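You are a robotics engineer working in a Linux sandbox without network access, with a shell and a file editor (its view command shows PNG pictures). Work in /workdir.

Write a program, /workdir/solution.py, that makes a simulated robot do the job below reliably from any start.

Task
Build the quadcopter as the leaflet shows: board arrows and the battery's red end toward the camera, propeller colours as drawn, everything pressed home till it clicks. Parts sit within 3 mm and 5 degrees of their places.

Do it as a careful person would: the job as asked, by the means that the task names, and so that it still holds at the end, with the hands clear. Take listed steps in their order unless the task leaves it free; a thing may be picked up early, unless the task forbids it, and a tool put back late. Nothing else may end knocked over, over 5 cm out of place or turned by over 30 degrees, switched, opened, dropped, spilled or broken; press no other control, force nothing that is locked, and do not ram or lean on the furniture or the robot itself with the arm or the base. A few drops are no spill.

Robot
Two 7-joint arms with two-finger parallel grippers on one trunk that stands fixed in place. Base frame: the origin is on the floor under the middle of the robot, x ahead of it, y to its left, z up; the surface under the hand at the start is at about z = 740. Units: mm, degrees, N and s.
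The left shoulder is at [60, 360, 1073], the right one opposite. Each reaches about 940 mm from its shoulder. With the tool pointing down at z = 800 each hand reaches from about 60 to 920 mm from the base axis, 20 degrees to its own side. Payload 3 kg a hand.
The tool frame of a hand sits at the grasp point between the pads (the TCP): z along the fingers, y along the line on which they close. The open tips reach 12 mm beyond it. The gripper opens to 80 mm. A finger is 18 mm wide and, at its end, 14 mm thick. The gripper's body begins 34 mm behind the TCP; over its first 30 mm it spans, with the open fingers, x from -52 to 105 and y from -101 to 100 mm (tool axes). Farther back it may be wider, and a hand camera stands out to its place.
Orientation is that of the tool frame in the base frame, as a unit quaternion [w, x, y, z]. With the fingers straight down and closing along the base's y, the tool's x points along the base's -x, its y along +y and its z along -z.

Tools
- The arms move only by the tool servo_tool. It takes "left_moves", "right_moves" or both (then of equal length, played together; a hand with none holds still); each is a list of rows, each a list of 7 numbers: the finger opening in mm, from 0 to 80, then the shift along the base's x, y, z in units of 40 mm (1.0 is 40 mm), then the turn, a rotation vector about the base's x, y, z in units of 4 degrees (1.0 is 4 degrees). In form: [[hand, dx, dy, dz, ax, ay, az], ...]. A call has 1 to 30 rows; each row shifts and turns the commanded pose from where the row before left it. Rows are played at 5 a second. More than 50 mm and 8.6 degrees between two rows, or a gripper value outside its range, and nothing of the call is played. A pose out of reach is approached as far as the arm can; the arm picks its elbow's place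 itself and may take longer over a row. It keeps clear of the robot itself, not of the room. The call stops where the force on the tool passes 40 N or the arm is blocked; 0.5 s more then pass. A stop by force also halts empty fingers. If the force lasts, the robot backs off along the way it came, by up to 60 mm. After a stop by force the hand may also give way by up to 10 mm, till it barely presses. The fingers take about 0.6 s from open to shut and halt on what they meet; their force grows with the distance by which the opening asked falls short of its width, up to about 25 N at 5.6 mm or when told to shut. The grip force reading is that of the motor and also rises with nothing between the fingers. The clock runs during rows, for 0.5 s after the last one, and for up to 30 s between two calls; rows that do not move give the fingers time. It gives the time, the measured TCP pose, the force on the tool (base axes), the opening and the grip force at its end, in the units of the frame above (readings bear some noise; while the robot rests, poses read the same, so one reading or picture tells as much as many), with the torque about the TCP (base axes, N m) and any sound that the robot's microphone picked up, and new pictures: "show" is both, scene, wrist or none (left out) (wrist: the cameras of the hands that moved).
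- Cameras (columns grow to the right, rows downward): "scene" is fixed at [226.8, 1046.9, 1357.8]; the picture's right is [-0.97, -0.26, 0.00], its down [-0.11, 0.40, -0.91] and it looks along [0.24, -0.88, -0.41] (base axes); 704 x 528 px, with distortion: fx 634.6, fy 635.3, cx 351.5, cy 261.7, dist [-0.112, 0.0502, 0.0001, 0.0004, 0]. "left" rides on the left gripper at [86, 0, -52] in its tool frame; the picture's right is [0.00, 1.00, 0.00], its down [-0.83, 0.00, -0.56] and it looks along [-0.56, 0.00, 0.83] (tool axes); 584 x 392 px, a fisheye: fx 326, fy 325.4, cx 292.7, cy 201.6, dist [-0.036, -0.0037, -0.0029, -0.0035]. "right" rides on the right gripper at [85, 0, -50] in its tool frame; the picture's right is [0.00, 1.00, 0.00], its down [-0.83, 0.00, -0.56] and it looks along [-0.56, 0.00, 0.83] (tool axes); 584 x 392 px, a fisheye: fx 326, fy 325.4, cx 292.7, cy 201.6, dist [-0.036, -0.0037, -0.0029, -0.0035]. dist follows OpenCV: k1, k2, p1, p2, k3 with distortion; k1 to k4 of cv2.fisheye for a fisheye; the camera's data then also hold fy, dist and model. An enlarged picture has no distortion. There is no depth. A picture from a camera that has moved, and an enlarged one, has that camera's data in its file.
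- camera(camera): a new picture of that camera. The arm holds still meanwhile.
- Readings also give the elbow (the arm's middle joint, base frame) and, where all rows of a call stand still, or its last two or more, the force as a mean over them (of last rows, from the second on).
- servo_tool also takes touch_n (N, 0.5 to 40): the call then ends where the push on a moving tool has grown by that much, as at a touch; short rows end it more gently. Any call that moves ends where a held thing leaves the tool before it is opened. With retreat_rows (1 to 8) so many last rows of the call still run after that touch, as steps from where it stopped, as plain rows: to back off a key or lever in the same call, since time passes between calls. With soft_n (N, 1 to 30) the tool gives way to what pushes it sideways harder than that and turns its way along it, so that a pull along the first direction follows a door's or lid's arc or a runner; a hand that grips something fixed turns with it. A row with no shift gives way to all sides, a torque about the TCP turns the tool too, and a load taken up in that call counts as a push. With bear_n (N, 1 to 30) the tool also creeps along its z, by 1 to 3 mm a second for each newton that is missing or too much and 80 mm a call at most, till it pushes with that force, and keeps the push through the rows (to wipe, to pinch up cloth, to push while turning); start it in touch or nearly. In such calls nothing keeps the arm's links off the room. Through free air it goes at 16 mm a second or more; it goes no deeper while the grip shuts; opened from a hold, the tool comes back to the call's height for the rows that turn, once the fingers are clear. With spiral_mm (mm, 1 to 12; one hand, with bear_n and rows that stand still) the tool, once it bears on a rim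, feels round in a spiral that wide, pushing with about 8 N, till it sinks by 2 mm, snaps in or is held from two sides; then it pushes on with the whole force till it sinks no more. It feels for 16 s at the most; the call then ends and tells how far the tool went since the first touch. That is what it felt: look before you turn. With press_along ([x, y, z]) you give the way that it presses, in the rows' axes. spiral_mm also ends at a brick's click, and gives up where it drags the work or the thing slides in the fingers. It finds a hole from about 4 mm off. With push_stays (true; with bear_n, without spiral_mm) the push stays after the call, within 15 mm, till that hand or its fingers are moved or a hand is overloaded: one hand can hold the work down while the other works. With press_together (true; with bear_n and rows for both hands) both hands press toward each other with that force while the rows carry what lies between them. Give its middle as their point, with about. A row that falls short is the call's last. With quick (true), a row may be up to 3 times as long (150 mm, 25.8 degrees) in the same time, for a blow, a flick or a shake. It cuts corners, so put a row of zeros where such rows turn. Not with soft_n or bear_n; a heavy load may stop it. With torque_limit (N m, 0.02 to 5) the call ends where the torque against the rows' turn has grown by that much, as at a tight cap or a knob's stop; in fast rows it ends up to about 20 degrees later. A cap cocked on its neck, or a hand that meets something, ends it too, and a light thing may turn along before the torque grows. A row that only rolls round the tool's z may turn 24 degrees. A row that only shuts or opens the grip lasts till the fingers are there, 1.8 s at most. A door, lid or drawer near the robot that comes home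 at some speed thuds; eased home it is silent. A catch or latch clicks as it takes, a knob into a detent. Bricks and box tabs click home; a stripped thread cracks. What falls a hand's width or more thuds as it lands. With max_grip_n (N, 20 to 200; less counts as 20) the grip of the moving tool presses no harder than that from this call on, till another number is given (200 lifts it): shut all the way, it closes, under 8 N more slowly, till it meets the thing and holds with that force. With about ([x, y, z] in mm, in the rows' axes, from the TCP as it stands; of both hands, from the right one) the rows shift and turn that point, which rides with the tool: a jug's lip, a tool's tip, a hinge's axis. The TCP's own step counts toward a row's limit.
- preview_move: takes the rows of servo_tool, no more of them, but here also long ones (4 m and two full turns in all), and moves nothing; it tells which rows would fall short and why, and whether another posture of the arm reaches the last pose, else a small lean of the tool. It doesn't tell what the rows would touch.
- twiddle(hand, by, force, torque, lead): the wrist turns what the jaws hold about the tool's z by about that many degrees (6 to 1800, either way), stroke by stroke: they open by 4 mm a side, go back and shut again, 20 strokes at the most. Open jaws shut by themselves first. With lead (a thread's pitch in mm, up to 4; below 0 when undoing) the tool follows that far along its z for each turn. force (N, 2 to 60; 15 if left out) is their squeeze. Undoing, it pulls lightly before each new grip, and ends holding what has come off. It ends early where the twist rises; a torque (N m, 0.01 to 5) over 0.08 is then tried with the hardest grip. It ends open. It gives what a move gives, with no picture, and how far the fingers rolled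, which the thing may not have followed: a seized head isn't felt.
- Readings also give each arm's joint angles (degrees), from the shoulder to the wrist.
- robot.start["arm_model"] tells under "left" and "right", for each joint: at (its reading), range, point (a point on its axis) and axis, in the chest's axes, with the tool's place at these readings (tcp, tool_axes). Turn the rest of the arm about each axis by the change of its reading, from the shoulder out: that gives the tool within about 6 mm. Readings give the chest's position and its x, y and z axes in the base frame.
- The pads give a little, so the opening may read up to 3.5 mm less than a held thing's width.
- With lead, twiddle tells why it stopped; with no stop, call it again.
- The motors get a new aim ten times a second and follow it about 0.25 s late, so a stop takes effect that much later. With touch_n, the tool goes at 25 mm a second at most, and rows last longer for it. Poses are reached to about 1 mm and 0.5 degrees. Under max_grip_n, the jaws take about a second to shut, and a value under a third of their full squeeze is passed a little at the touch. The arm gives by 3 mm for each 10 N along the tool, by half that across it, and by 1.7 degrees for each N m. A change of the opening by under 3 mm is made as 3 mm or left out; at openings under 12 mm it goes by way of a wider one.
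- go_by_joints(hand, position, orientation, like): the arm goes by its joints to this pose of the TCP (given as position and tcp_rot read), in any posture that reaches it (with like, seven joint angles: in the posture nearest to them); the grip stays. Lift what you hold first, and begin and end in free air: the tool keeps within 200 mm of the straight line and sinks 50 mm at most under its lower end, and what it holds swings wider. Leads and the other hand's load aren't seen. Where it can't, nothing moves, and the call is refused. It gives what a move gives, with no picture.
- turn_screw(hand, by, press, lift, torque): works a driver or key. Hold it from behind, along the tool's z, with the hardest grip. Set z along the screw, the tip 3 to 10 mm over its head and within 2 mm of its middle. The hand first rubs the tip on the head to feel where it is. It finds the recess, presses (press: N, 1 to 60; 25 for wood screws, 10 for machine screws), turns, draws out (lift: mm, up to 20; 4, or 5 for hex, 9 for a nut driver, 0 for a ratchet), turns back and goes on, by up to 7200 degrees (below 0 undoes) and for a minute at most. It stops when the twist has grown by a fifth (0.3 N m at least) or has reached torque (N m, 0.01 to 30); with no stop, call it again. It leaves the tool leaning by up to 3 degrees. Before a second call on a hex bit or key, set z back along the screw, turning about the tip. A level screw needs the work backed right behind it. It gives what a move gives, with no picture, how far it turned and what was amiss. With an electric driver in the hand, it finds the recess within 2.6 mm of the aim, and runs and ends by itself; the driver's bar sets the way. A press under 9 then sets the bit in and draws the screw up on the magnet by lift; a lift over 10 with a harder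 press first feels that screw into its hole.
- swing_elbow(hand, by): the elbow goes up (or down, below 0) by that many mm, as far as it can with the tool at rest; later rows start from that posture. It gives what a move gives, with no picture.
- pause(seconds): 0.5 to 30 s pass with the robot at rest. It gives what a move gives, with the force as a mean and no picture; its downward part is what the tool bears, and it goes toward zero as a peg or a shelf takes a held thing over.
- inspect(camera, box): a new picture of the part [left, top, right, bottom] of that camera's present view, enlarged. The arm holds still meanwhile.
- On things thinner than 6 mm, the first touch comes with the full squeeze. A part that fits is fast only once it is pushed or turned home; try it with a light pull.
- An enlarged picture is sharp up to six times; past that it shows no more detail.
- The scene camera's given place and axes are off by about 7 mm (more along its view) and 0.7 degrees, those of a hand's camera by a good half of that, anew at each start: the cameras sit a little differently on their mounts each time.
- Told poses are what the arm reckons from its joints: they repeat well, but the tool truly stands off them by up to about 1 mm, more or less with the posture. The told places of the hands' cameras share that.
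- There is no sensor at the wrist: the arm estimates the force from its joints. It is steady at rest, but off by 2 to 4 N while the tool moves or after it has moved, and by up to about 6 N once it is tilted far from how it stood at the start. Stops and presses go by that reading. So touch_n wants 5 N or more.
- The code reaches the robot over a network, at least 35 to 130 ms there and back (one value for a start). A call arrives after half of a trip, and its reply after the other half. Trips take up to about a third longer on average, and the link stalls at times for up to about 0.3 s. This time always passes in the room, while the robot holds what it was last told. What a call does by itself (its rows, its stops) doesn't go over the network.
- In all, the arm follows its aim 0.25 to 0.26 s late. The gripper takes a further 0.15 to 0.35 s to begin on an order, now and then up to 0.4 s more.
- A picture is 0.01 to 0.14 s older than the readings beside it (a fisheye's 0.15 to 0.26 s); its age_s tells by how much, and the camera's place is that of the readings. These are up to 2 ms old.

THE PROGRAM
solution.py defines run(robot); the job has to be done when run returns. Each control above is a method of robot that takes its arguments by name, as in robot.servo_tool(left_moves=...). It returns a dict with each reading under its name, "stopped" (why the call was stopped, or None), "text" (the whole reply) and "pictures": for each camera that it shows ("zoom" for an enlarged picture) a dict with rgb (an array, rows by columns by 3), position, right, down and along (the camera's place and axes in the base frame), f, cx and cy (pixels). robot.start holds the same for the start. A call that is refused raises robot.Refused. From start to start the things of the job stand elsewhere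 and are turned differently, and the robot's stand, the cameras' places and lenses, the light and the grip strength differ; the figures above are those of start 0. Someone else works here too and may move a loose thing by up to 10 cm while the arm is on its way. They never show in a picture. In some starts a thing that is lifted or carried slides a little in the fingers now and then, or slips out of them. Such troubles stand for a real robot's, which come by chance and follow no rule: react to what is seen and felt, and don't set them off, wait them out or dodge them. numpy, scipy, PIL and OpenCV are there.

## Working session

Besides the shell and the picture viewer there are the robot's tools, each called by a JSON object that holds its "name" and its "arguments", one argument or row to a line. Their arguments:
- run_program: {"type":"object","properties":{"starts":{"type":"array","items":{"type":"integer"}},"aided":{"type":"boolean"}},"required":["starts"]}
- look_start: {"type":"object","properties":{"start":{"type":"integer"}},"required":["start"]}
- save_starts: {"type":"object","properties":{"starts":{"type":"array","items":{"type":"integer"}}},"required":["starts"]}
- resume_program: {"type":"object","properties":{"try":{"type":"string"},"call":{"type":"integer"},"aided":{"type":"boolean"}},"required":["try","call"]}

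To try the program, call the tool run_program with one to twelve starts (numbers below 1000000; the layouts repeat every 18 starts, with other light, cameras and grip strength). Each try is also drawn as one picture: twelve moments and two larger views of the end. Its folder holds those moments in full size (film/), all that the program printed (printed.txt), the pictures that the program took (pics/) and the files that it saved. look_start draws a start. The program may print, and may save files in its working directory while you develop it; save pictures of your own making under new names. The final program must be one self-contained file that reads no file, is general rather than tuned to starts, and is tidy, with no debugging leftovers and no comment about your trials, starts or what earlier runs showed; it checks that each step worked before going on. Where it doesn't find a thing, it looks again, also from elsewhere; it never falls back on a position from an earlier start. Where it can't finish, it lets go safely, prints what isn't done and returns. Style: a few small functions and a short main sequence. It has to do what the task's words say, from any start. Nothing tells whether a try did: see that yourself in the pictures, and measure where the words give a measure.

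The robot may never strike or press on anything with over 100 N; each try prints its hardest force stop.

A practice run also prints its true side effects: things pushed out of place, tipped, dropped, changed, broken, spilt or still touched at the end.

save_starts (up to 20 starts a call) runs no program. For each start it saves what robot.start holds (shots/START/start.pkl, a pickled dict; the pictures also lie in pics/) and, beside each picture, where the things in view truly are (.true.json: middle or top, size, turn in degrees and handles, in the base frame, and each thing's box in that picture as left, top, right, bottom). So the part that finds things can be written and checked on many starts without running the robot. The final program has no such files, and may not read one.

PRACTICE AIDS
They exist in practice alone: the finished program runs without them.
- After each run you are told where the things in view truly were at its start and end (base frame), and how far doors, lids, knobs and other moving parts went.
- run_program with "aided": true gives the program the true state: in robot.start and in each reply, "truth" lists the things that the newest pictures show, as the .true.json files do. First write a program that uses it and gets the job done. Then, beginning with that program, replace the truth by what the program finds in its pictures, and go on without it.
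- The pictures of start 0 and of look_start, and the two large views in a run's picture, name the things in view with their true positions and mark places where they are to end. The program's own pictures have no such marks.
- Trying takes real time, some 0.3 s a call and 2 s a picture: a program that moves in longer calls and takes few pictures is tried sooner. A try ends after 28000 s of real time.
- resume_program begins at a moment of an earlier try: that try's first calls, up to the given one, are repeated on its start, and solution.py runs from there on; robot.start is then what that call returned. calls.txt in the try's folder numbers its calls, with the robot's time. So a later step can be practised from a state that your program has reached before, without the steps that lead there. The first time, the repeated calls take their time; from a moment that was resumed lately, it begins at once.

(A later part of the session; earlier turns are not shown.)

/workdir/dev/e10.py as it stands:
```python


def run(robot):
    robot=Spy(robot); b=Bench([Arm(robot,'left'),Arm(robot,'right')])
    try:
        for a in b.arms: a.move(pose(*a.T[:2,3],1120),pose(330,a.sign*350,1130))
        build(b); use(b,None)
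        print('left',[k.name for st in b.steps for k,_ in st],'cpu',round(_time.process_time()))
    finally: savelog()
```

```bash
cd /workdir; cat dev/sq.sh; wc -l dev/p*.py dev/devlog.py dev/e10.py; cat runs/013_start2/trace.txt | dev/sq.sh | tail -80 | cut -c1-260
```

```text
#!/bin/bash
# squeeze a printed log
sed -E 's/\.([0-9])[0-9]*/.\1/g; s/\. / /g; s/\.\]/]/g; s/-0(\.0)?([] ])/0\2/g; s/\[ +/[/g; s/ +\]/]/g; s/  +/ /g; s/; the commanded pose.*//; s/stopped in row/stop/; s/\((left|right) hand\): //; s/the force on the tool changed by as much as was asked/touch/; s/ \[\]$//; s/ miss \[[^]]*\]//'
   17 dev/p0_head.py
  127 dev/p1_geometry.py
  113 dev/p2_models.py
  252 dev/p3_vision.py
  199 dev/p4_arm.py
  110 dev/p5_room.py
  136 dev/p6_plan.py
  384 dev/p7_skills.py
   58 dev/devlog.py
    9 dev/e10.py
 1405 total
[139 208s] r {'bear_n': 15} d [1.1 0 2.2] F [-0.3 0.5 16] w 8.2
[140 210s] r {'bear_n': 23} d [0.5 -0.4 1.2] F [3 1.4 23.1] w 8.2 ['heard: snap']
[141 212s] r {} d [-2.9 -3.2 32.3] F [0.3 1.8 -1] w 8.2
[143 213s] frame 0.8 [1.0 -1.2 0.0 -0.1 0 0]
[144 213s] seat purple board 0.8 [-0.1 -0.1 0.2 0.0 0 0]
[144 213s] result purple board clicked True (np.float64(0.3), np.float64(0.0))
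[144 213s] == camera 1 left [512.6 -256.0 758.7 -113.7 0 0] [654.2 -28.2 774.6 -91.3 0.1 0]
[146 225s] l {} d F [1.4 -0.1 0.2] w 29.7
[147 225s] piece camera 0.8 [1.7 1.4 -0.2 0.1 0 0]
[155 238s] load camera 0.8 [-1.0 -1.3 0.3 0.1 0.0 0]
[156 238s] frame 0.7 [1.1 0.4 0.5 0.1 0.0 0.0]
[160 242s] load camera 0.9 [1.2 0.1 -0.6 -0.3 -0.2 0]
[161 242s] frame 0.7 [0.1 -0.1 -0.1 0 0 0]
[163 245s] l {'touch_n': 6} d [-0.3 -0.2 3.3] F [2.1 1 2] w 18.3 ["stop 6 touch
[165 246s] l {} d [-0.6 -0.3 7.2] F [2.1 1.2 0.7] w 18.3
[166 247s] l {} d [-0.5 -0.3 7.3] F [2 1.1 0.7] w 18.3
[167 248s] l {} d [0 -1.2 7.0] F [1.9 1.3 1.4] w 18.3
[168 250s] l {'touch_n': 6} d [0.3 -1.1 3.8] F [2 0.8 1.4] w 18.3 ["stop 5 touch
[170 251s] l {} d [0.3 -1.6 7.7] F [1.7 0.2 -0.1] w 18.3
[171 252s] l {} d [0.0 1.3 7.3] F [1.8 -0.4 0.7] w 18.3
[172 254s] l {'touch_n': 6} d [0.5 0.8 4.1] F [1.8 -0.6 0.5] w 18.3 ["stop 6 touch
[174 255s] l {} d [0.2 0.9 8.1] F [0.7 -0.4 0.1] w 18.3
[175 256s] l {} d [-0.5 -1.3 7.1] F [0.1 -0.4 0.8] w 18.3
[176 257s] l {} d [-0.6 -1.8 6.8] F [0.5 -0.4 0.3] w 18.3
[177 258s] l {} d [-0.6 -1.8 6.8] F [0.5 -0.5 0.4] w 18.3
[178 260s] l {'touch_n': 6} d [0.3 -2.0 4.2] F [0.7 -0.3 0.6] w 18.3 ["stop 5 touch
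[180 261s] l {} d [-0.1 -1.9 7.8] F [1.3 0.2 -0.4] w 18.3
[181 262s] l {} d [-0.4 2.2 7.0] F [1.4 0.7 0.1] w 18.3
[182 263s] l {} d [-0.5 2.2 7.0] F [1.2 0.8 0.1] w 18.3
[183 264s] l {} d [0.0 1.7 7.2] F [1.5 0.6 -0.4] w 18.3
[184 266s] l {'touch_n': 6} d [0.6 1.4 4.3] F [0.9 0.1 0.7] w 18.3 ["stop 6 touch
[186 268s] l {} d [0 0.3 14.8] F [1 0.8 -0.4] w 18.3
[187 268s] load camera 0.8 [0.0 0 0 0 0 0]
[188 268s] frame 0.7 [0.3 0.3 -0.2 0.0 0.0 0]
[189 269s] l {'touch_n': 9} d [-0.3 0.4 10.1] F [0.7 0.3 0.4] w 18.3
[190 270s] l {} d [-0.3 0.4 10.2] F [0.7 0.1 0.5] w 18.3
[191 271s] l {} d [-0.3 0.4 10.2] F [0.9 0.3 0.5] w 18.3
[192 271s] load camera 0.9 [0.0 0.0 0 0 0 0]
[193 271s] frame 0.6 [-0.3 0.1 0.3 0 0 0]
[194 274s] l {'touch_n': 9} d [-0.3 0.3 7.4] F [1.1 -0.2 0.3] w 18.3
[195 275s] l {} d [-0.3 0.3 7.5] F [1.3 0 0.4] w 18.3
[196 276s] l {} d [-0.3 0.3 7.4] F [1.5 0.1 0.5] w 18.3
[197 278s] l {'touch_n': 6} d [-0.6 0.1 0.6] F [1.4 0.1 0.8] w 18.3 ["stop 7 touch
[198 279s] l {} d [-0.6 0.1 0.6] F [1.4 -0.2 0] w 27.3
[199 281s] l {} d [-1.1 0.1 45.4] F [0.8 0.7 -0.6] w 27.3
[200 281s] frame 0.6 [-0.6 -0.1 -0.2 0.0 0.1 0]
[201 281s] seat camera 0.9 [-0.1 -0.1 1.1 0.1 0 -0.2]
[201 281s] press left 4 [655.1 -29.1 790.1 -91.1 0 0]
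[204 287s] l {'touch_n': 6} d [0.8 -0.4 2.3] F [0.5 0.4 3.8] w 8.7
[205 289s] l {'bear_n': 15} d [0.4 -0.1 0.8] F [2.6 -0.6 14.8] w 8.7 ['heard: snap']
[206 290s] l {} d [-2.3 2.1 35.5] F [0.6 0.5 -1.2] w 8.7
[208 292s] frame 0.6 [-0.1 -0.3 0.2 0 0.0 0.0]
[209 292s] seat camera 0.9 [-0.2 0.0 0.2 0.2 0.0 0]
[209 292s] result camera clicked True (np.float64(0.4), np.float64(0.0))
[209 292s] == battery 2 right [546.8 225.0 780.8 141.4 0 0] [657.0 86.5 797.6 88.8 -0.1 0.0]
[211 304s] r {} d F [0 1 -0.1] w 36.7
[212 304s] piece battery 0.9 [-0.4 0.6 0 0 -0.1 0.0]
[222 318s] spot battery 0.9 [612.4 236.0 740.1 -35.5 0.0 0]
[223 318s] spot motor 0.8 [548.6 303.7 739.7 -0.2 0 0]
[224 318s] spot motor 0.8 [509.4 156.6 739.9 0.6 -0.1 0]
[224 318s] == battery 2 left [612.4 236.0 780.9 -35.5 0 0] [657.0 86.4 797.6 -91.1 0.2 0]
[227 328s] piece battery 0.9 [2.0 -0.2 0.0 0.0 0 0.0]
[234 339s] frame 0.7 [-0.4 0.5 -0.7 0.0 -0.1 0]
[236 339s] spot battery 0.9 [613.7 234.9 740.2 -35.5 0 0]
[237 339s] spot motor 0.8 [549.6 302.3 739.8 -0.2 -0.1 0.0]
[238 339s] spot orange propeller 0.8 [674.0 302.9 764.1 80.4 0.0 0.0]
[238 339s] == battery 2 left [613.7 234.9 781.0 -35.5 0 0] [657.6 86.9 796.8 -91.0 0.2 0]
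[240 343s] piece battery 0.9 [0.3 -0.2 0 0.0 0.0 0.0]
[249 356s] frame 0.7 [0 0.2 0 0 0 0]
[251 356s] spot battery 0.9 [613.8 235.0 740.0 -35.5 0 0.0]
[252 356s] spot motor 0.8 [549.7 302.4 739.9 -0.4 0 0.0]
[253 356s] spot orange propeller 0.8 [674.1 303 764.0 80.4 0.0 0.0]
[253 356s] == battery 2 left [613.8 235.0 780.8 -35.5 0 0] [657.9 87.0 796.7 -91.0 0.1 0]
[255 360s] piece battery 0.9 [0.2 -0.5 -0.5 0.0 0.0 0]
[262 370s] frame 0.7 [0.0 0.0 0 0 0 0]
[264 370s] spot battery 0.9 [613.8 235.0 740.2 -35.5 0 0]
[265 370s] spot motor 0.8 [549.7 302.3 739.8 -0.1 0 0.0]
[266 370s] spot orange propeller 0.8 [674.1 302.9 764.0 80.4 0.0 0.0]
[266 370s] == battery 2 left [613.8 235.0 781.0 -35.5 0 0] [657.9 86.9 796.7 -91.0 0.1 0]
[268 375s] piece battery 0.9 [0.1 -0.1 0 0.0 0.0 0.0]
```

```bash
cd /workdir/dev; cat p0_head.py p1_geometry.py p2_models.py
```

```text
"""Builds the quadcopter of the leaflet with two arms.

Every part has a small 3D model whose edges are fitted to the pictures of the hand cameras: on the table
before the grasp, in the fingers over its place, and on the frame afterwards.  Lengths are in mm, angles in
degrees, and poses are 4 x 4 matrices in the base frame unless a name says otherwise.
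"""
import itertools
from contextlib import suppress
from dataclasses import dataclass
from functools import reduce

import cv2
import numpy as np
from scipy.optimize import least_squares
from scipy.spatial import ConvexHull
from scipy.spatial.transform import Rotation


# ---------------------------------------------------------------- poses and shapes

def pose(x=0.0, y=0.0, z=0.0, yaw=0.0, pitch=0.0, roll=0.0):
    T = np.eye(4)
    T[:3, :3] = Rotation.from_euler("ZYX", [yaw, pitch, roll], degrees=True).as_matrix()
    T[:3, 3] = x, y, z
    return T


def shift(vector):
    T = np.eye(4)
    T[:3, 3] = vector
    return T


def twist(step):
    """The pose of a shift (mm) and a rotation vector (radians)."""
    T = np.eye(4)
    T[:3, :3], T[:3, 3] = cv2.Rodrigues(np.array(step[3:6], float))[0], step[:3]
    return T


def untwist(T):
    return np.r_[T[:3, 3], Rotation.from_matrix(T[:3, :3]).as_rotvec()]


inv = np.linalg.inv


def apply(T, points):
    return np.asarray(points, float) @ T[:3, :3].T + T[:3, 3]


def unit(v):
    return v / (np.linalg.norm(v, axis=-1, keepdims=True) + 1e-12)


def heading(vector):
    return np.degrees(np.arctan2(vector[1], vector[0]))


def angle(a, b):
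    return np.degrees(np.arccos(np.clip(np.sum(unit(a) * unit(b), -1), -1, 1)))


def ring(radius, z, x=0.0, y=0.0, corners=32):
    a = np.linspace(0, 2 * np.pi, corners, endpoint=False)
    return np.c_[x + radius * np.cos(a), y + radius * np.sin(a), np.full(corners, z)]


def outline(length, width, z, x=0.0, y=0.0, corner=0.0):
    """A level rectangle, its corners rounded."""
    points = []
    for quarter, (sx, sy) in enumerate([(1, 1), (-1, 1), (-1, -1), (1, -1)]):
        for a in (quarter + np.linspace(0, 1, 5 if corner else 1)) * np.pi / 2:
            points.append([x + sx * (length / 2 - corner) + corner * np.cos(a),
                           y + sy * (width / 2 - corner) + corner * np.sin(a), z])
    return np.array(points)


def mirrored(half, z):
    """A level polygon from its half on the +y side."""
    return np.array([(x, y, z) for x, y in half] + [(x, -y, z) for x, y in half[::-1] if y])


def prism(base, top):
    return np.r_[base, base * [1, 1, 0] + [0, 0, top]]


def lathe(profile, x=0.0, y=0.0, corners=32):
    return np.vstack([ring(radius, z, x, y, corners) for radius, z in profile])


def pillow(length, width, height, fillet):
    """A box with rounded edges that stands on z = 0."""
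    arc = [(fillet * np.sin(a), fillet * (1 - np.cos(a))) for a in np.radians([1, 22, 45, 68, 90])]
    return np.vstack([outline(length - 2 * (fillet - r), width - 2 * (fillet - r), z, corner=r)
                      for r, rise in arc for z in (rise, height - rise)])


class Shape:
    """Convex solids and lines drawn on their upper faces, as points along the edges that a camera may see."""

    def __init__(self, solids, lines=(), step=1.0):
        self.solids, self.lines, self.hulls, edges = solids, list(lines), [], []
        for corners in solids:
            hull = ConvexHull(corners)
            self.hulls.append(np.unique(hull.equations.round(4), axis=0))
            face, k = np.nonzero(hull.neighbors > np.arange(len(hull.simplices))[:, None])
            ends = corners[hull.simplices[face[:, None], (k[:, None] + [1, 2]) % 3]]
            normals = np.stack([hull.equations[face, :3], hull.equations[hull.neighbors[face, k], :3]], 1)
            edges.append(np.concatenate([ends, normals], 1)[angle(normals[:, 0], normals[:, 1]) > 1])
        for line in lines:
            up = np.tile([0.0, 0.0, 1.0], (len(line), 1))
            edges.append(np.stack([line, np.roll(line, 1, 0), up, up], 1))
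        a, b, n1, n2 = np.concatenate(edges).transpose(1, 0, 2)
        length = np.linalg.norm(b - a, axis=1)
        count = np.ceil(length / step).astype(int)
        edge = np.repeat(np.arange(len(a)), count)
        share = np.concatenate([(np.arange(n) + 0.5) / n for n in count])
        self.points = a[edge] + (b - a)[edge] * share[:, None]
        self.tangents, self.n1, self.n2 = unit(b - a)[edge], n1[edge], n2[edge]
        self.weights = (length / np.maximum(count, 1))[edge]
        bend = angle(self.n1, self.n2)
        self.crease = (bend > 27) | (bend < 0.5)
        self.corners = np.vstack([*solids, *lines])
        self.middle = (self.corners.min(0) + self.corners.max(0)) / 2
        self.radius = np.linalg.norm(self.corners - self.middle, axis=1).max()

    def hides(self, points, eye):
        """Which of the points lie behind a solid as seen from the eye (all in the shape's own frame)."""
        rays = unit(eye - points)
        hidden = np.zeros(len(points), bool)
        for planes in self.hulls:
            slope = rays @ planes[:, :3].T + 1e-9
            reach = -(points @ planes[:, :3].T + planes[:, 3] + 0.05) / slope
            enter = np.where(slope < 0, reach, 0).max(1)
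            hidden |= np.maximum(enter, 0) < np.where(slope > 0, reach, np.inf).min(1)
        return hidden

    def visible(self, eye):
        rays = unit(eye - self.points)
        a, b = np.sum(rays * self.n1, 1), np.sum(rays * self.n2, 1)
        found = np.nonzero((a * b < 0) | (self.crease & (a > 0) & (b > 0)))[0]
        return found[~self.hides(self.points[found], eye)]


# ---------------------------------------------------------------- the kit (x forward, z up from the underside)

TABLE = 740.0
DECK = 16.0
CUPS = [(75, 82), (75, -82), (-75, -82), (-75, 82)]
CORNERS = list(itertools.product((-15.25, 15.25), repeat=2))


def frame_shape():
    solids = [prism(mirrored([(88, 13), (60, 27), (-6, 27), (-80, 18), (-100, 8)], 10), DECK),
              prism(outline(75.9, 31.9, DECK, -39.5, corner=1.5), 22),
              prism(outline(21.7, 24.7, DECK, 76, corner=1.5), 21), prism(ring(7, DECK, -91), 26)]
    lines = [outline(72.3, 28.3, 22, -39.5), outline(18.15, 21.15, 21, 76), ring(4.2, 26, -91)]
    for x, y in CUPS:
        strut = apply(pose(x, y, yaw=np.degrees(np.arctan2(y, x))), prism(outline(59, 13.1, 10, -45.5), DECK))
        solids += [prism(ring(17.1, 10, x, y), 22), strut]
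        lines.append(ring(15, 22, x, y))
    solids += [lathe([(1.5, DECK), (1.5, 39.5), (0.5, 41)], 30 + x, y, 16) for x, y in CORNERS]
    for side in (1, -1):
        solids += [prism(outline(27.7, 1.7, DECK, 30, side * 21.6), 18.6),
                   prism(outline(2.8, 27.7, DECK, 30 + side * 24.05), 18.6)]
    return Shape(solids, lines, 2.0)


def board_shape():
    solids = [prism(outline(38, 38, 4.15, corner=3.7), 5.8), prism(outline(18, 15, 5.8), 8.3)]
    solids += [prism(outline(18, 5.8, 1, y=y), 8.8) for y in (16.1, -16.1)]
    solids += [prism(ring(3.7, 0, x, y, 24), 10) for x, y in CORNERS]
    arrow = mirrored([(8.6, 0), (-0.1, 6.45), (-0.1, 2.1), (-8.1, 2.1)], 8.3)
    return Shape(solids, [ring(1.7, 10, x, y, 16) for x, y in CORNERS] + [arrow], 0.8)


def camera_shape():
    lens = apply(pose(z=13.8, pitch=90), lathe([(5.4, 7.8), (6.5, 12.2), (6.5, 19.3)]))
    return Shape([pillow(15.7, 18.85, 22.1, 1.15), lens], [], 0.6)


def battery_shape():
    return Shape([pillow(70, 26.1, 21, 1.9)], [np.array([[23.7, -11, 21], [23.7, 11, 21]])], 0.8)


def canopy_shape():
    shell = np.r_[prism(outline(57, 51, 0, corner=4.1), 26), outline(51, 45, 31, corner=5)]
    return Shape([shell], [outline(2.75, 25.75, 31, 6 * k, corner=1.35) for k in range(-3, 4)], 0.8)


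def motor_shape():
    shaft = lathe([(2.5, 19.8), (2.5, 27.5), (1.5, 29)], corners=16)
    return Shape([prism(ring(14, 0), 7.05), prism(ring(13.88, 7.05), 19.83), shaft], [], 0.6)


def aerial_shape():
    return Shape([lathe([(2.4, 0), (3, 1), (3, 8)]), prism(ring(5.1, 8), 16.1), prism(ring(2.2, 16.1), 50),
                  lathe([(5, 50), (9.05, 54), (9.05, 68.1), (7, 70.2)])], [], 0.6)


def propeller_shape(hand):
    radii = [8, 12, 17, 23, 29, 35, 41, 46, 50.7]
    upper = [radii, [4.7, 6.5, 8.05, 8.9, 8.5, 7, 4.35, 1.4, -2], [7, 7.7, 8.15, 8.25, 7.8, 7.1, 6.35, 5.75, 5]]
    lower = [radii, [-4.5, -6.3, -7.95, -9.25, -9.65, -9.3, -8.25, -7.1, -4.5], [2.4, 1.8, 1.3, 1.1, 1.4, 2.1, 2.95, 3.65, 4.1]]
    blade = np.r_[np.transpose(upper), np.transpose(lower)[::-1]] * [1, hand, 1]
    return Shape([prism(ring(7.53, 0), 9)], [ring(2.5, 9, corners=16), blade, blade * [-1, -1, 1]], 0.7)


def pad_shape(opening):
    return Shape([prism(outline(18, 14, -12, y=side * (opening / 2 + 7)), 6) for side in (1, -1)]
                 + [np.r_[outline(19, 8, 6, y=side * (opening / 2 + 12)), outline(22, 27, 23, y=side * (opening / 2 + 13)),
                          outline(22, 27, 36, y=side * (opening / 2 + 13))] for side in (1, -1)], step=50)


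@dataclass(eq=False)
class Kind:
    """A kind of part: how it is told, held and put in."""
    name: str
    shape: Shape
    colour: str
    patch: tuple                            # middle and size of what has that colour
    holds: list = ()                        # point, line of closing, width, least height of the finger tips
    spare: list = ()                        # more holds, good only for moving it on the table
    entry: float = 0                        # how far over its seat it first meets something
    top: float = 0                          # where it is pressed home
    turns: tuple = (0,)                     # the yaws that look alike
    rests: tuple = (pose(), pose(z=12))     # how it may lie on the table or a peg board, the usual way first
    light: tuple = ()                       # points that are lighter than those opposite


def across(yaws, width, tip, x=0):
    return [((x, 0, 0), pose(yaw=yaw)[:3, 1], width, tip) for yaw in yaws]


ROUND = range(0, 360, 20)
FRAME = Kind("frame", frame_shape(), "white", (0, 0, DECK, 30), rests=(pose(), pose(z=-10), pose(z=10)))
GREEN, PURPLE = (Kind(colour + " board", board_shape(), colour, (0, 0, 6, 11), across([0], 38, tip), across([90], 38, 1.2),
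                      entry, 8.8, light=((1.3, 3.4, 8.3), (1.3, -3.4, 8.3)))
                 for colour, tip, entry in (("green", 3.4, 25), ("purple", 1.5, 15)))
CAMERA = Kind("camera", camera_shape(), "black", (3, 0, 15, 7), across([0], 19, 6.8), across([90], 27, 3, 5.5), 5, 22)
BATTERY = Kind("battery", battery_shape(), "yellow", (-6, 0, 18, 13), across([0], 26, 7.8), across([90], 70, 3), 6, 21,
               light=((-30, 8, 21), (-30, -8, 21)))
CANOPY = Kind("canopy", canopy_shape(), "red", (0, 0, 22, 20), across([0], 51, 7.8), across([90], 57, 5), 25, 31, (0, 180))
MOTOR = Kind("motor", motor_shape(), "red", (0, 0, 15, 9), across(range(0, 180, 20), 28, 7.8), [], 6, 20, ROUND)
AERIAL = Kind("aerial", aerial_shape(), "white", (0, 0, 61, 6), [((0, 0, 61), (0, 1, 0), 18, 1.5)],
              [((0, 0, 35), (0, 0, 1), 70, 1), ((0, 0, 40), (0, 1, 0), 4.4, 1)], 8, 70, ROUND,
              (pose(z=4.4, pitch=85.3), pose(z=16, pitch=96), pose(z=2.5, pitch=71), pose(z=16.4, pitch=85.3)))
ORANGE, BLUE = (Kind(colour + " propeller", propeller_shape(hand), colour, (0, 0, 5, 20), across([0, -9, 9], 15, 1.4), [],
                     9, 9, (0, 180), (pose(z=24), pose(), pose(z=12))) for colour, hand in (("orange", 1), ("blue", -1)))
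KINDS = [BATTERY, CANOPY, MOTOR, GREEN, PURPLE, ORANGE, BLUE, AERIAL, CAMERA]

# The leaflet: each step lists (kind, seat on the frame).
STEPS = [[(GREEN, pose(30, 0, DECK))], [(PURPLE, pose(30, 0, DECK + 10))], [(CAMERA, pose(76, 0, DECK))],
         [(BATTERY, pose(-39.5, 0, DECK))], [(CANOPY, pose(30, 0, DECK))],
         [(MOTOR, pose(x, y, DECK)) for x, y in CUPS], [(AERIAL, pose(-91, 0, 18))],
         [(kind, pose(x, y, DECK + 20)) for kind, (x, y) in zip([ORANGE, BLUE] * 2, CUPS)]]
```

```bash
cd /workdir/dev; cat p3_vision.py p4_arm.py
```

```text
# ---------------------------------------------------------------- pictures and fitting shapes to them

class View:
    """A picture with its lens, the camera's pose, and the (shape, pose) pairs known to stand in the way."""

    def __init__(self, rgb, lens, T, blockers=()):
        self.rgb, self.lens, self.T, self.blockers = rgb, lens, T, list(blockers)
        self.eye = T[:3, 3]

    def project(self, points):
        q, lens = (np.asarray(points, float) - self.eye) @ self.T[:3, :3], self.lens
        if lens.get("model") == "fisheye":
            off_axis = np.hypot(q[..., :1], q[..., 1:2]) + 1e-9
            theta = np.minimum(np.arctan2(off_axis, q[..., 2:]), 1.25)
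            flat = q[..., :2] / off_axis * theta * np.polyval([*lens["dist"][::-1], 1], theta ** 2)
        else:
            flat = q[..., :2] / np.maximum(q[..., 2:], 1e-3)
        return flat * [lens["f"], lens.get("fy", lens["f"])] + [lens["cx"], lens["cy"]]

    def inside(self, pixels, margin=2):
        return np.all((pixels >= margin) & (pixels < np.array(self.rgb.shape[1::-1]) - margin - 1), axis=-1)

    def scale(self, point):
        """Pixels per mm at a point."""
        across = unit(np.cross(point - self.eye, self.T[:3, 1]))
        return np.linalg.norm(self.project(point + across) - self.project(point))

    def sample(self, points, blur=0.0):
        pixels = self.project(points).astype(np.float32)
        rgb = cv2.GaussianBlur(self.rgb, (0, 0), blur) if blur > 0.3 else self.rgb
        return cv2.remap(rgb, pixels[..., 0], pixels[..., 1], cv2.INTER_LINEAR, borderMode=cv2.BORDER_REPLICATE)

    def hidden(self, points):
        hidden = ~self.inside(self.project(points))
        for shape, T in self.blockers:
            hidden |= shape.hides(apply(inv(T), points), apply(inv(T), self.eye))
        return hidden

    def edges(self, shape, T):
        """The shape's edge points that show here: places, pixels, normals in the picture and weights."""
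        found = shape.visible(apply(inv(T), self.eye))
        found = found[~self.hidden(apply(T, shape.points[found]))]
        points, tangents = apply(T, shape.points[found]), shape.tangents[found] @ T[:3, :3].T
        pixels = self.project(points)
        along = unit(self.project(points + 0.1 * tangents) - pixels)
        seen_length = np.linalg.norm(np.cross(tangents, unit(points - self.eye)), axis=1)
        return points, pixels, along[:, ::-1] * [-1, 1], shape.weights[found] * seen_length


def tones(rgb, blur):
    """Colours on a scale on which dark things have as much contrast as light ones."""
    return np.log(cv2.GaussianBlur(rgb.astype(np.float32), (0, 0), blur) + 30)


def edge_offsets(image, pixels, normals, span):
    """How far along each normal the best edge lies (pixels), and how strong it is (0 to 1)."""
    step = max(0.5, span / 10)
    offsets = np.arange(-np.ceil(span / step) - 2, np.ceil(span / step) + 3) * step
    grid = (pixels[:, None] + offsets[:, None] * normals[:, None]).astype(np.float32)
    profile = cv2.remap(image, grid[..., 0], grid[..., 1], cv2.INTER_CUBIC, borderMode=cv2.BORDER_REPLICATE)
    slope = np.linalg.norm(profile[:, 2:] - profile[:, :-2], axis=2) / step / 2
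    before, here, after = slope[:, :-2], slope[:, 1:-1], slope[:, 2:]
    strength = np.where((here > before) & (here >= after), here ** 2 / (here ** 2 + 0.035 ** 2), 0)
    best = np.argmax(strength * np.sqrt(here) * np.exp(-2 * (offsets[2:-2] / span) ** 2), 1)
    a, b, c, strength = (v[np.arange(len(best)), best] for v in (before, here, after, strength))
    return offsets[2:-2][best] + step * np.clip((a - c) / (2 * (a - 2 * b + c) - 1e-9), -1, 1), strength


def refine(views, shape, start, slack, spans=(2.0, 1.2, 0.7, 0.4)):
    """Fits a shape's pose to the edges in the views.  slack tells how far it may be from the start (mm along
    and degrees about the base's axes).  Gives the pose and the share of the shape's edges that were found."""
    scaled = np.kron(np.eye(2), start[:3, :3]) / np.r_[slack[:3], np.radians(slack[3:])][:, None]
    T, stiffness = start, scaled.T @ scaled
    for span in spans:
        reach = [max(span * view.scale(apply(T, shape.middle)), 1.5) for view in views]
        images = [tones(view.rgb, max(0.7, r / 6)) for view, r in zip(views, reach)]
        for _ in range(2):
            rows, hits, total = [], 0.0, 1e-9
            for view, image, r in zip(views, images, reach):
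                points, pixels, normals, weights = view.edges(shape, T)
                if len(points) < 10:
                    continue
                offsets, strength = edge_offsets(image, pixels, normals, r)
                nudged = [apply(T @ twist(1e-3 * e) @ inv(T), points) for e in np.eye(6)]
                slopes = np.stack([np.sum((view.project(p) - pixels) * normals, 1) for p in nudged], 1) * 1e3
                rows.append(np.c_[slopes / r, offsets / r, weights * strength])
                hits += np.sum(weights * strength * (np.abs(offsets) < 0.6 * r))
                total += weights.sum()
            if not rows:
                return T, 0.0
            slopes, offsets, weights = np.split(np.vstack(rows), [6, 7], axis=1)
            step = np.zeros(6)
            for width in (1.0, 0.7, 0.5, 0.5):
                weighted = (slopes * weights / (1 + ((offsets - slopes @ step[:, None]) / width) ** 2) ** 2).T
                step = np.linalg.solve(weighted @ slopes + stiffness,
                                       weighted @ offsets[:, 0] - stiffness @ untwist(inv(start) @ T))
            T = T @ twist(step)
    return T, hits / total


def edge_field(view, centre, size, detail):
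    """A small undistorted view aimed at a point, and the direction of the edges in it (as doubled angles)."""
    half, distance = int(size * detail) + 4, np.linalg.norm(centre - view.eye)
    along = unit(centre - view.eye)
    right = unit(np.cross(view.T[:3, 1], along))
    T = np.eye(4)
    T[:3] = np.c_[right, np.cross(along, right), along, view.eye]
    grid = np.stack(np.meshgrid(*[np.arange(-half, half + 1) / detail] * 2), -1)
    rgb = view.sample(centre + grid @ T[:3, :2].T, blur=0.4 * view.scale(centre) / detail)
    image = tones(rgb, 0.8)
    dx, dy = (cv2.Sobel(image, cv2.CV_32F, *order) / 8 for order in ((1, 0), (0, 1)))
    xx, yy, xy = (np.sum(product, 2) for product in (dx * dx, dy * dy, dx * dy))
    field = np.dstack([xx - yy, 2 * xy]) / (xx + yy + 0.08 ** 2)[..., None]
    return View(rgb, dict(f=detail * distance, cx=half, cy=half), T), field.astype(np.float32)


def search(view, shape, guesses, reach, detail=2.0, level=True):
    """Slides each guessed pose by up to reach mm (level, or else across the line of sight) to where its edges
    match the picture best.  Gives (score, pose) pairs, the best first."""
    centres = np.array([apply(T, shape.middle) for T in guesses])
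    centre = centres.mean(0)
    size = 1.15 * shape.radius + np.linalg.norm(centres - centre, axis=1).max() + reach
    aimed, field = edge_field(view, centre, size, detail)
    margin, found = int(np.ceil(reach * detail)), []
    for T, middle in zip(guesses, centres):
        points, pixels, normals, weights = view.edges(shape, T)
        if len(points) < 10:
            continue
        cells = np.clip(np.round(aimed.project(points)).astype(int) - margin, 0, len(field) - 2 * margin - 1)
        turn = np.arctan2(*(aimed.T[:3, 0] @ view.T[:3, :2])[::-1])
        doubled = 2 * (np.arctan2(normals[:, 1], normals[:, 0]) - turn)
        template = np.zeros((len(field) - 2 * margin,) * 2 + (2,), np.float32)
        np.add.at(template, (cells[:, 1], cells[:, 0]), weights[:, None] * np.c_[np.cos(doubled), np.sin(doubled)])
        _, score, _, best = cv2.minMaxLoc(cv2.matchTemplate(field, template, cv2.TM_CCORR))
        ray = middle + aimed.T[:3, :2] @ (np.array(best) - margin) / detail - view.eye
        spot = view.eye + (ray * (middle[2] - view.eye[2]) / ray[2] if level else ray)
        found.append((score / weights.sum(), pose(*(spot - middle)) @ T))
    return sorted(found, key=lambda match: -match[0])


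def slack_of(kind):
    """How loosely a part's resting pose is known: it lies level, except for the aerial."""
    return [3, 3, 1, 2, 2, 3] if kind is AERIAL else [3, 3, 0.4, 0.2, 0.2, 3]


def turned(T, shape, yaws):
    """The pose turned about the upright through the shape's middle."""
    middle = apply(T, shape.middle)
    return [pose(*middle, yaw) @ shift(-middle) @ T for yaw in yaws]


def locate(view, shape, guesses, reach, slack, level=True, detail=2.0):
    """The best fit from any of the guesses: (pose, support)."""
    matches = search(view, shape, guesses, reach, detail, level)[:2]
    return max([(guesses[0], 0.0)] + [refine([view], shape, T, slack) for _, T in matches], key=lambda fit: fit[1])


def facing_right(view, kind, T):
    """From 1 where the arrow or the coloured end shows as this pose has it, to -1 where it is the other way round."""
    if not kind.light:
        return 0.0
    light, dark = view.sample(apply(T, [kind.light, np.multiply(kind.light, [-1, -1, 1])]))[..., 1].mean(1) + 10
    return np.tanh(2 * np.log(light / dark))


def identify(view, kind, spot, reach, like=None, shape=None):
    """The likeliest (pose, support) of a part whose coloured patch shows near a spot, turned any way or
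    roughly like a given pose."""
    shape, best = shape or kind.shape, (None, 0.0)
    for rank, rest in enumerate(kind.rests):
        patch = apply(rest, kind.patch[:3])
        place = view.eye + (spot - view.eye) * (TABLE + patch[2] - view.eye[2]) / (spot - view.eye)[2]
        yaws = np.arange(0, (*kind.turns, 360)[1] if kind is not AERIAL else 360, 7.5)
        if like is not None:
            turn = like[:2, :3] @ rest[:2, :3].T
            yaws = heading([turn[0, 0] + turn[1, 1], turn[1, 0] - turn[0, 1]]) + np.arange(-15, 16, 5)
        matches = search(view, shape, [pose(*place, yaw) @ shift(-patch) @ rest for yaw in yaws[:1 if kind is MOTOR else None]],
                         reach, np.clip(36 / shape.radius, 0.4, 2))
        for _ in range(4):
            if matches and matches[0][0] > 0.1:
                start = matches[0][1]
                T, support = refine([view], shape, start, slack_of(kind), np.geomspace(1.5 + shape.radius / 40, 0.45, 4))
                best = max(best, (T, support + 0.1 * min(facing_right(view, kind, T) - 0.3, 0) - 0.02 * rank), key=lambda fit: fit[1])
                matches = [match for match in matches if angle(match[1][:3, 1], start[:3, 1]) > 40 and match[0] > 0.6 * matches[0][0]]
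        if best[1] > 0.74:
            break
    return best


# ---------------------------------------------------------------- colours

CORNER, EXTENT = np.array([150, -900]), (1100, 1700)      # the stretch of the room that is mapped
CELLS = np.dstack([*(np.mgrid[:EXTENT[0]:2, :EXTENT[1]:2] + CORNER[:, None, None] + 0.5),
                   np.full(np.divide(EXTENT, 2).astype(int), TABLE + 12)])
ANY, MAT = (-99, 999), (60, 79, 65)
# The ranges of hue, saturation and brightness against the surroundings.
COLOURS = dict(red=[(-15, 15), (0.3, 1), ANY], orange=[(15, 42), (0.6, 1), ANY], yellow=[(42, 70), (0.35, 1), ANY],
               green=[(85, 128), (0.38, 1), ANY], blue=[(188, 216), (0.45, 1), ANY], purple=[(240, 310), (0.12, 1), ANY],
               black=[ANY, (0, 0.2), (0, 0.72)], white=[ANY, (0, 0.22), (1.25, 99)], mat=[(100, 170), (0.12, 0.4), ANY],
               wood=[(24, 46), (0.33, 0.68), ANY], slate=[(190, 218), (0.2, 0.5), ANY], navy=[(218, 250), (0.45, 1), ANY])


class Chart:
    """A picture laid flat on the table in cells of 2 mm, its colours set right by the green of the mat."""

    def __init__(self, view):
        coarse = CELLS[::5, ::5]
        hidden = view.hidden(coarse.reshape(-1, 3)).reshape(coarse.shape[:2]).astype(np.uint8)
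        self.shown = cv2.resize(cv2.dilate(hidden, np.ones((3, 3))), CELLS.shape[1::-1]) == 0
        self.steep = angle(view.eye - CELLS, np.array([0, 0, 1.0])) < 50
        rgb = view.sample(CELLS, 0.6).astype(np.float32)
        mat = rgb[self.shown & (np.hypot(CELLS[..., 0] - 600, CELLS[..., 1]) < 330)]
        mat = np.vstack([mat[(mat[:, 1] > 1.05 * mat[:, 0]) & (mat[:, 1] > 1.02 * mat[:, 2])], MAT])
        hue, saturation, self.value = cv2.split(cv2.cvtColor(rgb * np.float32(MAT / np.median(mat, 0)), cv2.COLOR_RGB2HSV))
        surroundings = cv2.medianBlur(np.clip(self.value, 1, 255).astype(np.uint8), 91)
        self.features = (hue + 40) % 360 - 40, saturation, self.value / surroundings

    def mask(self, colour):
        return self.shown & np.all([(f >= low) & (f <= high) for f, (low, high) in zip(self.features, COLOURS[colour])], 0)

    def spots(self, kind):
        """Where patches of this kind's colour and size lie on or near the mat, the clearest first."""
        mask, size = np.float32(self.mask(kind.colour)), kind.patch[3]
        heat = cv2.GaussianBlur(mask, (0, 0), size / 2) - 1.5 * cv2.GaussianBlur(mask, (0, 0), size * 1.1)
        heat *= self.steep & (cv2.blur(np.float32(self.mask("mat")), (131, 131)) > 0.06)
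        peaks = (heat >= cv2.dilate(heat, np.ones((2 * size + 1,) * 2))) & (heat > max(0.025, 0.4 * heat.max()))
        return CELLS[peaks][np.argsort(-heat[peaks])]


def stretches(mask, size):
    """The parts of a mask that have room for a square of this size (mm)."""
    return cv2.morphologyEx(np.uint8(mask), cv2.MORPH_OPEN, np.ones((size // 4 * 2 + 1,) * 2)) > 0


def read_ground(charts):
    """From all charts: the bare mat, the heights of the peg boards and of what stands round the mat (leaflets
    lean back, all else is upright), and the y values taken up by a wall."""
    mat = stretches(np.any([chart.mask("mat") for chart in charts], 0), 16)
    rim = max(cv2.findContours(np.uint8(mat), cv2.RETR_EXTERNAL, cv2.CHAIN_APPROX_SIMPLE)[0], key=cv2.contourArea)
    inner = cv2.fillConvexPoly(np.zeros(mat.shape, np.uint8), np.int32(cv2.boxPoints(cv2.minAreaRect(rim))), 1) > 0
    table = [stretches(cv2.medianBlur(np.uint8(chart.mask("mat") | chart.mask("wood") | chart.mask("slate")), 7), 44)
             for chart in charts]
    shown = np.any([chart.shown for chart in charts], 0)
    boards = inner & ~mat & (cv2.dilate(np.uint8(stretches(inner & ~mat, 76)), np.ones((17, 17))) > 0)
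    upright = stretches(shown & np.all([chart.mask("navy") | ~chart.shown for chart in charts], 0), 50)
    labels = cv2.connectedComponents(np.uint8(stretches(~np.any(table, 0) & ~mat & ~boards & (CELLS[..., 0] > 520), 110)))[1]
    leaning = np.isin(labels, labels[-1]) & (labels > 0)
    wall = leaning[190:330].all(0)
    heights = 2.75 * np.cumsum(leaning, 0) + 12 * (leaning | boards) + 320 * (upright | wall)
    heights = cv2.resize(np.float32(np.minimum(heights, 320)), EXTENT[::-1], interpolation=cv2.INTER_NEAREST)
    return mat, TABLE + heights, CELLS[0, wall, 1]


# ---------------------------------------------------------------- the arms

TOOL = pose(pitch=180)    # A hand's pose is that of its TCP with z up the fingers and x away from the camera.


def camera_pose(picture):
    T = shift(picture["position"])
    T[:3, :3] = Rotation.from_matrix(np.c_[picture["right"], picture["down"], picture["along"]]).as_matrix()
    return T


class Linkage:
    """The geometry of an arm: what it can reach, and how its joints follow the hand."""

    def __init__(self, start, side):
        model, chest = start["arm_model"][side], np.array(start["chest position"])
        self.sign, self.zero, self.range = 1 if side == "left" else -1, np.array(model["at"]), np.array(model["range"])
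        self.pivots, self.axes = model["point"] + chest, unit(np.array(model["axis"]))
        self.tcp = shift(model["tcp"] + chest)
        self.tcp[:3, :3] = np.transpose(model["tool_axes"])
        self.shoulder = self.pivots[0]
        self.upper, self.fore = np.linalg.norm(self.pivots[[3, 4]] - self.pivots[[0, 3]], axis=1)

    def posture(self, T):
        """With the elbow up: the reach to spare, the wrist's bend and roll, and the places of wrist and elbow."""
        up = T[:3, 2]
        knuckle = T[:3, 3] + 207 * up
        forearm = unit((knuckle - self.shoulder) * [1, 1, 0])
        for _ in range(5):
            out = unit(forearm - up * (forearm @ up))
            wrist = knuckle - 88 * out
            span = np.linalg.norm(wrist - self.shoulder)
            ahead = (wrist - self.shoulder) / span
            over = unit([0, 0, 1] - ahead * ahead[2])
            dip = np.arccos(min((self.fore ** 2 + span ** 2 - self.upper ** 2) / (2 * self.fore * span), 1))
            forearm = ahead * np.cos(dip + 0.211) - over * np.sin(dip + 0.211)
        elbow = wrist - self.fore * (ahead * np.cos(dip) - over * np.sin(dip))
        bend = angle(forearm, -up) * np.sign(out[:2] @ ahead[:2])
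        roll = self.sign * np.degrees(np.arctan2(np.cross(out, T[:3, 0]) @ up, out @ T[:3, 0]))
        return self.upper + self.fore - span, bend, (roll + 225) % 360 - 225, wrist, elbow

    def ease(self, T):
        """How far the pose is inside the arm's limits; below 0 it is out of bounds."""
        spare, bend, roll, _, _ = self.posture(T)
        return min(spare - 2, 470 - spare, 3 * min(bend - 11, 150 - bend, 111 - roll, roll + 201))

    def coordinates(self, T):
        """x, y, z, yaw, pitch and roll, the yaw counted the way round that the wrist can go."""
        yaw, pitch, roll = Rotation.from_matrix(T[:3, :3]).as_euler("ZYX", degrees=True)
        _, _, turn, wrist, _ = self.posture(T)
        near = heading(wrist - self.shoulder) + self.sign * turn
        return np.array([*T[:3, 3], near + (yaw - near + 180) % 360 - 180, pitch, roll])

    def between(self, a, b, stride, turn=7.0):
        a, b = self.coordinates(a), self.coordinates(b)
        count = int(max(np.linalg.norm((b - a)[:3]) / stride, np.abs(b - a)[3:].sum() / turn)) + 1
        return [pose(*(a + (b - a) * k / count)) for k in range(1, count + 1)]

    def skeleton(self, joints):
        """The hand's pose, the elbow's place and the Jacobian (m, radians) at these joint angles."""
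        T, pivots, axes = np.eye(4), [], []
        for pivot, axis, turn in zip(self.pivots, self.axes, np.radians(joints - self.zero)):
            pivots.append(apply(T, pivot))
            axes.append(T[:3, :3] @ axis)
            T = T @ shift(pivot) @ twist([0, 0, 0, *axis * turn]) @ shift(-pivot)
        T = T @ self.tcp @ TOOL
        return T, pivots[3], np.c_[np.cross(axes, T[:3, 3] - pivots) / 1000, axes].T

    def follow(self, joints, goal, swing=0.0):
        """The joint angles after a short step to a pose, and after a swing of the elbow by a few degrees."""
        for wish in (swing, 0):
            T, _, jacobian = self.skeleton(joints)
            free = np.radians([0, 0, wish, 0, 0, 0, 0])
            error = np.r_[(goal - T)[:3, 3] / 1000, untwist(goal @ inv(T))[3:]] - jacobian @ free
            step = free + jacobian.T @ np.linalg.solve(jacobian @ jacobian.T + 1e-4 * np.eye(6), error)
            joints = np.clip(joints + np.degrees(step), *self.range.T)
        return joints

    def safe_steps(self, joints, path, room):
        """How many of the poses it can follow before the elbow strays, or passes the room that it has to its
        side, or a joint nears its stop."""
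        for count, T in enumerate(path):
            joints = self.follow(joints, T)
            elbow = self.skeleton(joints)[1]
            if (self.sign * elbow[1] > room or np.linalg.norm(elbow - self.posture(T)[4]) > 170
                    or np.min((joints[:, None] - self.range) * [1, -1]) < 1.5):
                return count
        return len(path)

    def swings(self, joints, T):
        """Series of postures that swing the elbow farther and farther while the hand stays at its pose."""
        for swing in (-8, 8):
            series = [joints]
            for _ in range(9):
                series = series + [reduce(lambda q, _: self.follow(q, T, swing), range(3), series[-1])]
                yield series[1:]


class Arm(Linkage):
    """One arm of the robot: where it is, where it was told to be, and its camera."""

    def __init__(self, robot, side):
        super().__init__(robot.start, side)
        self.robot, self.side, self.sounds = robot, side, ""
        self.read(robot.start)
        self.aim, self.opening, self.strained, self.room = self.T, 80.0, False, 420.0
        self.lens = {key: value for key, value in robot.start["pictures"][side].items() if key != "rgb"}
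        self.mount, self.correction, self.calibrated = inv(self.T) @ camera_pose(self.lens), np.eye(4), False

    def read(self, reply):
        self.T = shift(reply[self.side + "_position"])
        self.T[:3, :3] = Rotation.from_quat(np.roll(reply[self.side + "_tcp_rot"], -1)).as_matrix() @ TOOL[:3, :3]
        self.width, self.joints = reply[self.side + "_grip_width"], np.array(reply[self.side + "_joint angles"])
        self.force = np.array(reply[self.side + "_wrist_force"])  #dev
        self.sounds += str(reply.get("heard") or "")

    def play(self, path, opening=None, **limits):
        """Goes through the poses, one row each.  Tells whether nothing stopped it."""
        self.opening = self.opening if opening is None else min(float(opening), 80.0)
        while path:
            path = self.between(self.aim, path[0], 46, 8.4)[:-1] + path
            poses, path = [self.aim] + path[:30], path[30:]
            rows = [[self.opening, *((b - a)[:3, 3] / 40).tolist(), *(np.degrees(untwist(b @ inv(a))[3:]) / 4).tolist()]
                    for a, b in zip(poses, poses[1:])]
            reply = self.robot.servo_tool(**{self.side + "_moves": rows}, **limits)
            self.read(reply)
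            miss, moved = untwist(inv(poses[-1]) @ self.T), np.any(np.abs(rows)[:, 1:] > 1e-6)
            tell(self, reply, miss, limits)  #dev
            if reply["stopped"] or "bear_n" in limits:
                self.aim, self.strained = self.T, "bear_n" in limits
                return False
            trust = 0 if limits or not moved else 1 if self.strained else 0.35
            self.aim, self.strained = poses[-1] @ twist(trust * miss), self.strained and not moved
        return True

    def move(self, *goals, stride=40.0, **options):
        """Goes through the poses in straight lines, and comes to rest."""
        path = [self.aim]
        for goal in goals:
            path += self.between(path[-1], goal, stride)
        return self.play(path[1:] + path[-1:], **options)

    def settle(self, goal):
        """Goes to a pose nearby, and once more while it stands off sideways."""
        for _ in range(3):
            if not self.move(goal, stride=15, **({"touch_n": 9} if goal[2, 3] < self.T[2, 3] - 3 else {})):
                return False
            if np.linalg.norm((self.T - goal)[:2, 3]) < 0.5:
                break
        return True

    def grip(self, opening):
        self.move(opening=opening)

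    def press(self, force):
        """Presses down.  The push leans toward the shoulder, because the loaded arm strays outward."""
        way = 0.3 * unit((self.shoulder - self.T[:3, 3]) * [1, 1, 0]) - [0, 0, 1]
        self.play([self.aim] * 7, bear_n=force, press_along=unit(way).tolist())

    def clicked(self):
        """Whether something has snapped in, and not popped out again, since the sounds were last cleared."""
        return self.sounds.rfind("snap") > self.sounds.rfind("pop")

    def swing(self, series):
        """Swings the elbow through a series of postures."""
        position, turn = self.T[:3, 3].tolist(), np.roll(Rotation.from_matrix((self.T @ TOOL)[:3, :3]).as_quat(), 1).tolist()
        try:
            for joints in series[::-2][::-1]:
                self.read(self.robot.go_by_joints(hand=self.side, position=position, orientation=turn, like=joints.tolist()))
                trace("swing", self.side, joints, self.joints, self.T[:3, 3] - position)  #dev
        except self.robot.Refused as refusal:
            trace("swing refused", refusal)  #dev
            self.read(self.robot.swing_elbow(hand=self.side, by=300))
        self.aim = self.T

    def view(self, blockers=()):
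        """The camera's view as it stands, without a picture."""
        return View(np.zeros((392, 584, 3), np.uint8), self.lens, self.T @ self.mount @ self.correction, blockers)

    def picture(self, points=None, blockers=()):
        """A new picture; with points, enlarged to show just them."""
        if points is None:
            picture = self.robot.camera(camera=self.side)["pictures"][self.side]
        else:
            pixels = np.clip(self.view().project(points), 0, [584, 392])
            middle = np.clip((pixels.min(0) + pixels.max(0)) / 2, 35, [549, 357])
            half = np.maximum(np.ptp(pixels, axis=0) / 2, 35)
            box = np.r_[np.maximum(middle - half, 0), np.minimum(middle + half, [584, 392])]
            picture = self.robot.inspect(camera=self.side, box=[int(v) for v in box])["pictures"]["zoom"]
        told = camera_pose(picture)
        self.T = told @ inv(self.mount)
        return View(picture["rgb"], picture, told @ self.correction, [(pad_shape(self.width), self.T), *blockers])

    def facing(self, point, yaw, pitch, distance):
        """The pose from which the camera looks straight at a point."""
        T = pose(yaw=yaw, pitch=pitch)
        return shift(point - apply(T @ self.mount, [0, 0, distance])) @ T
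```

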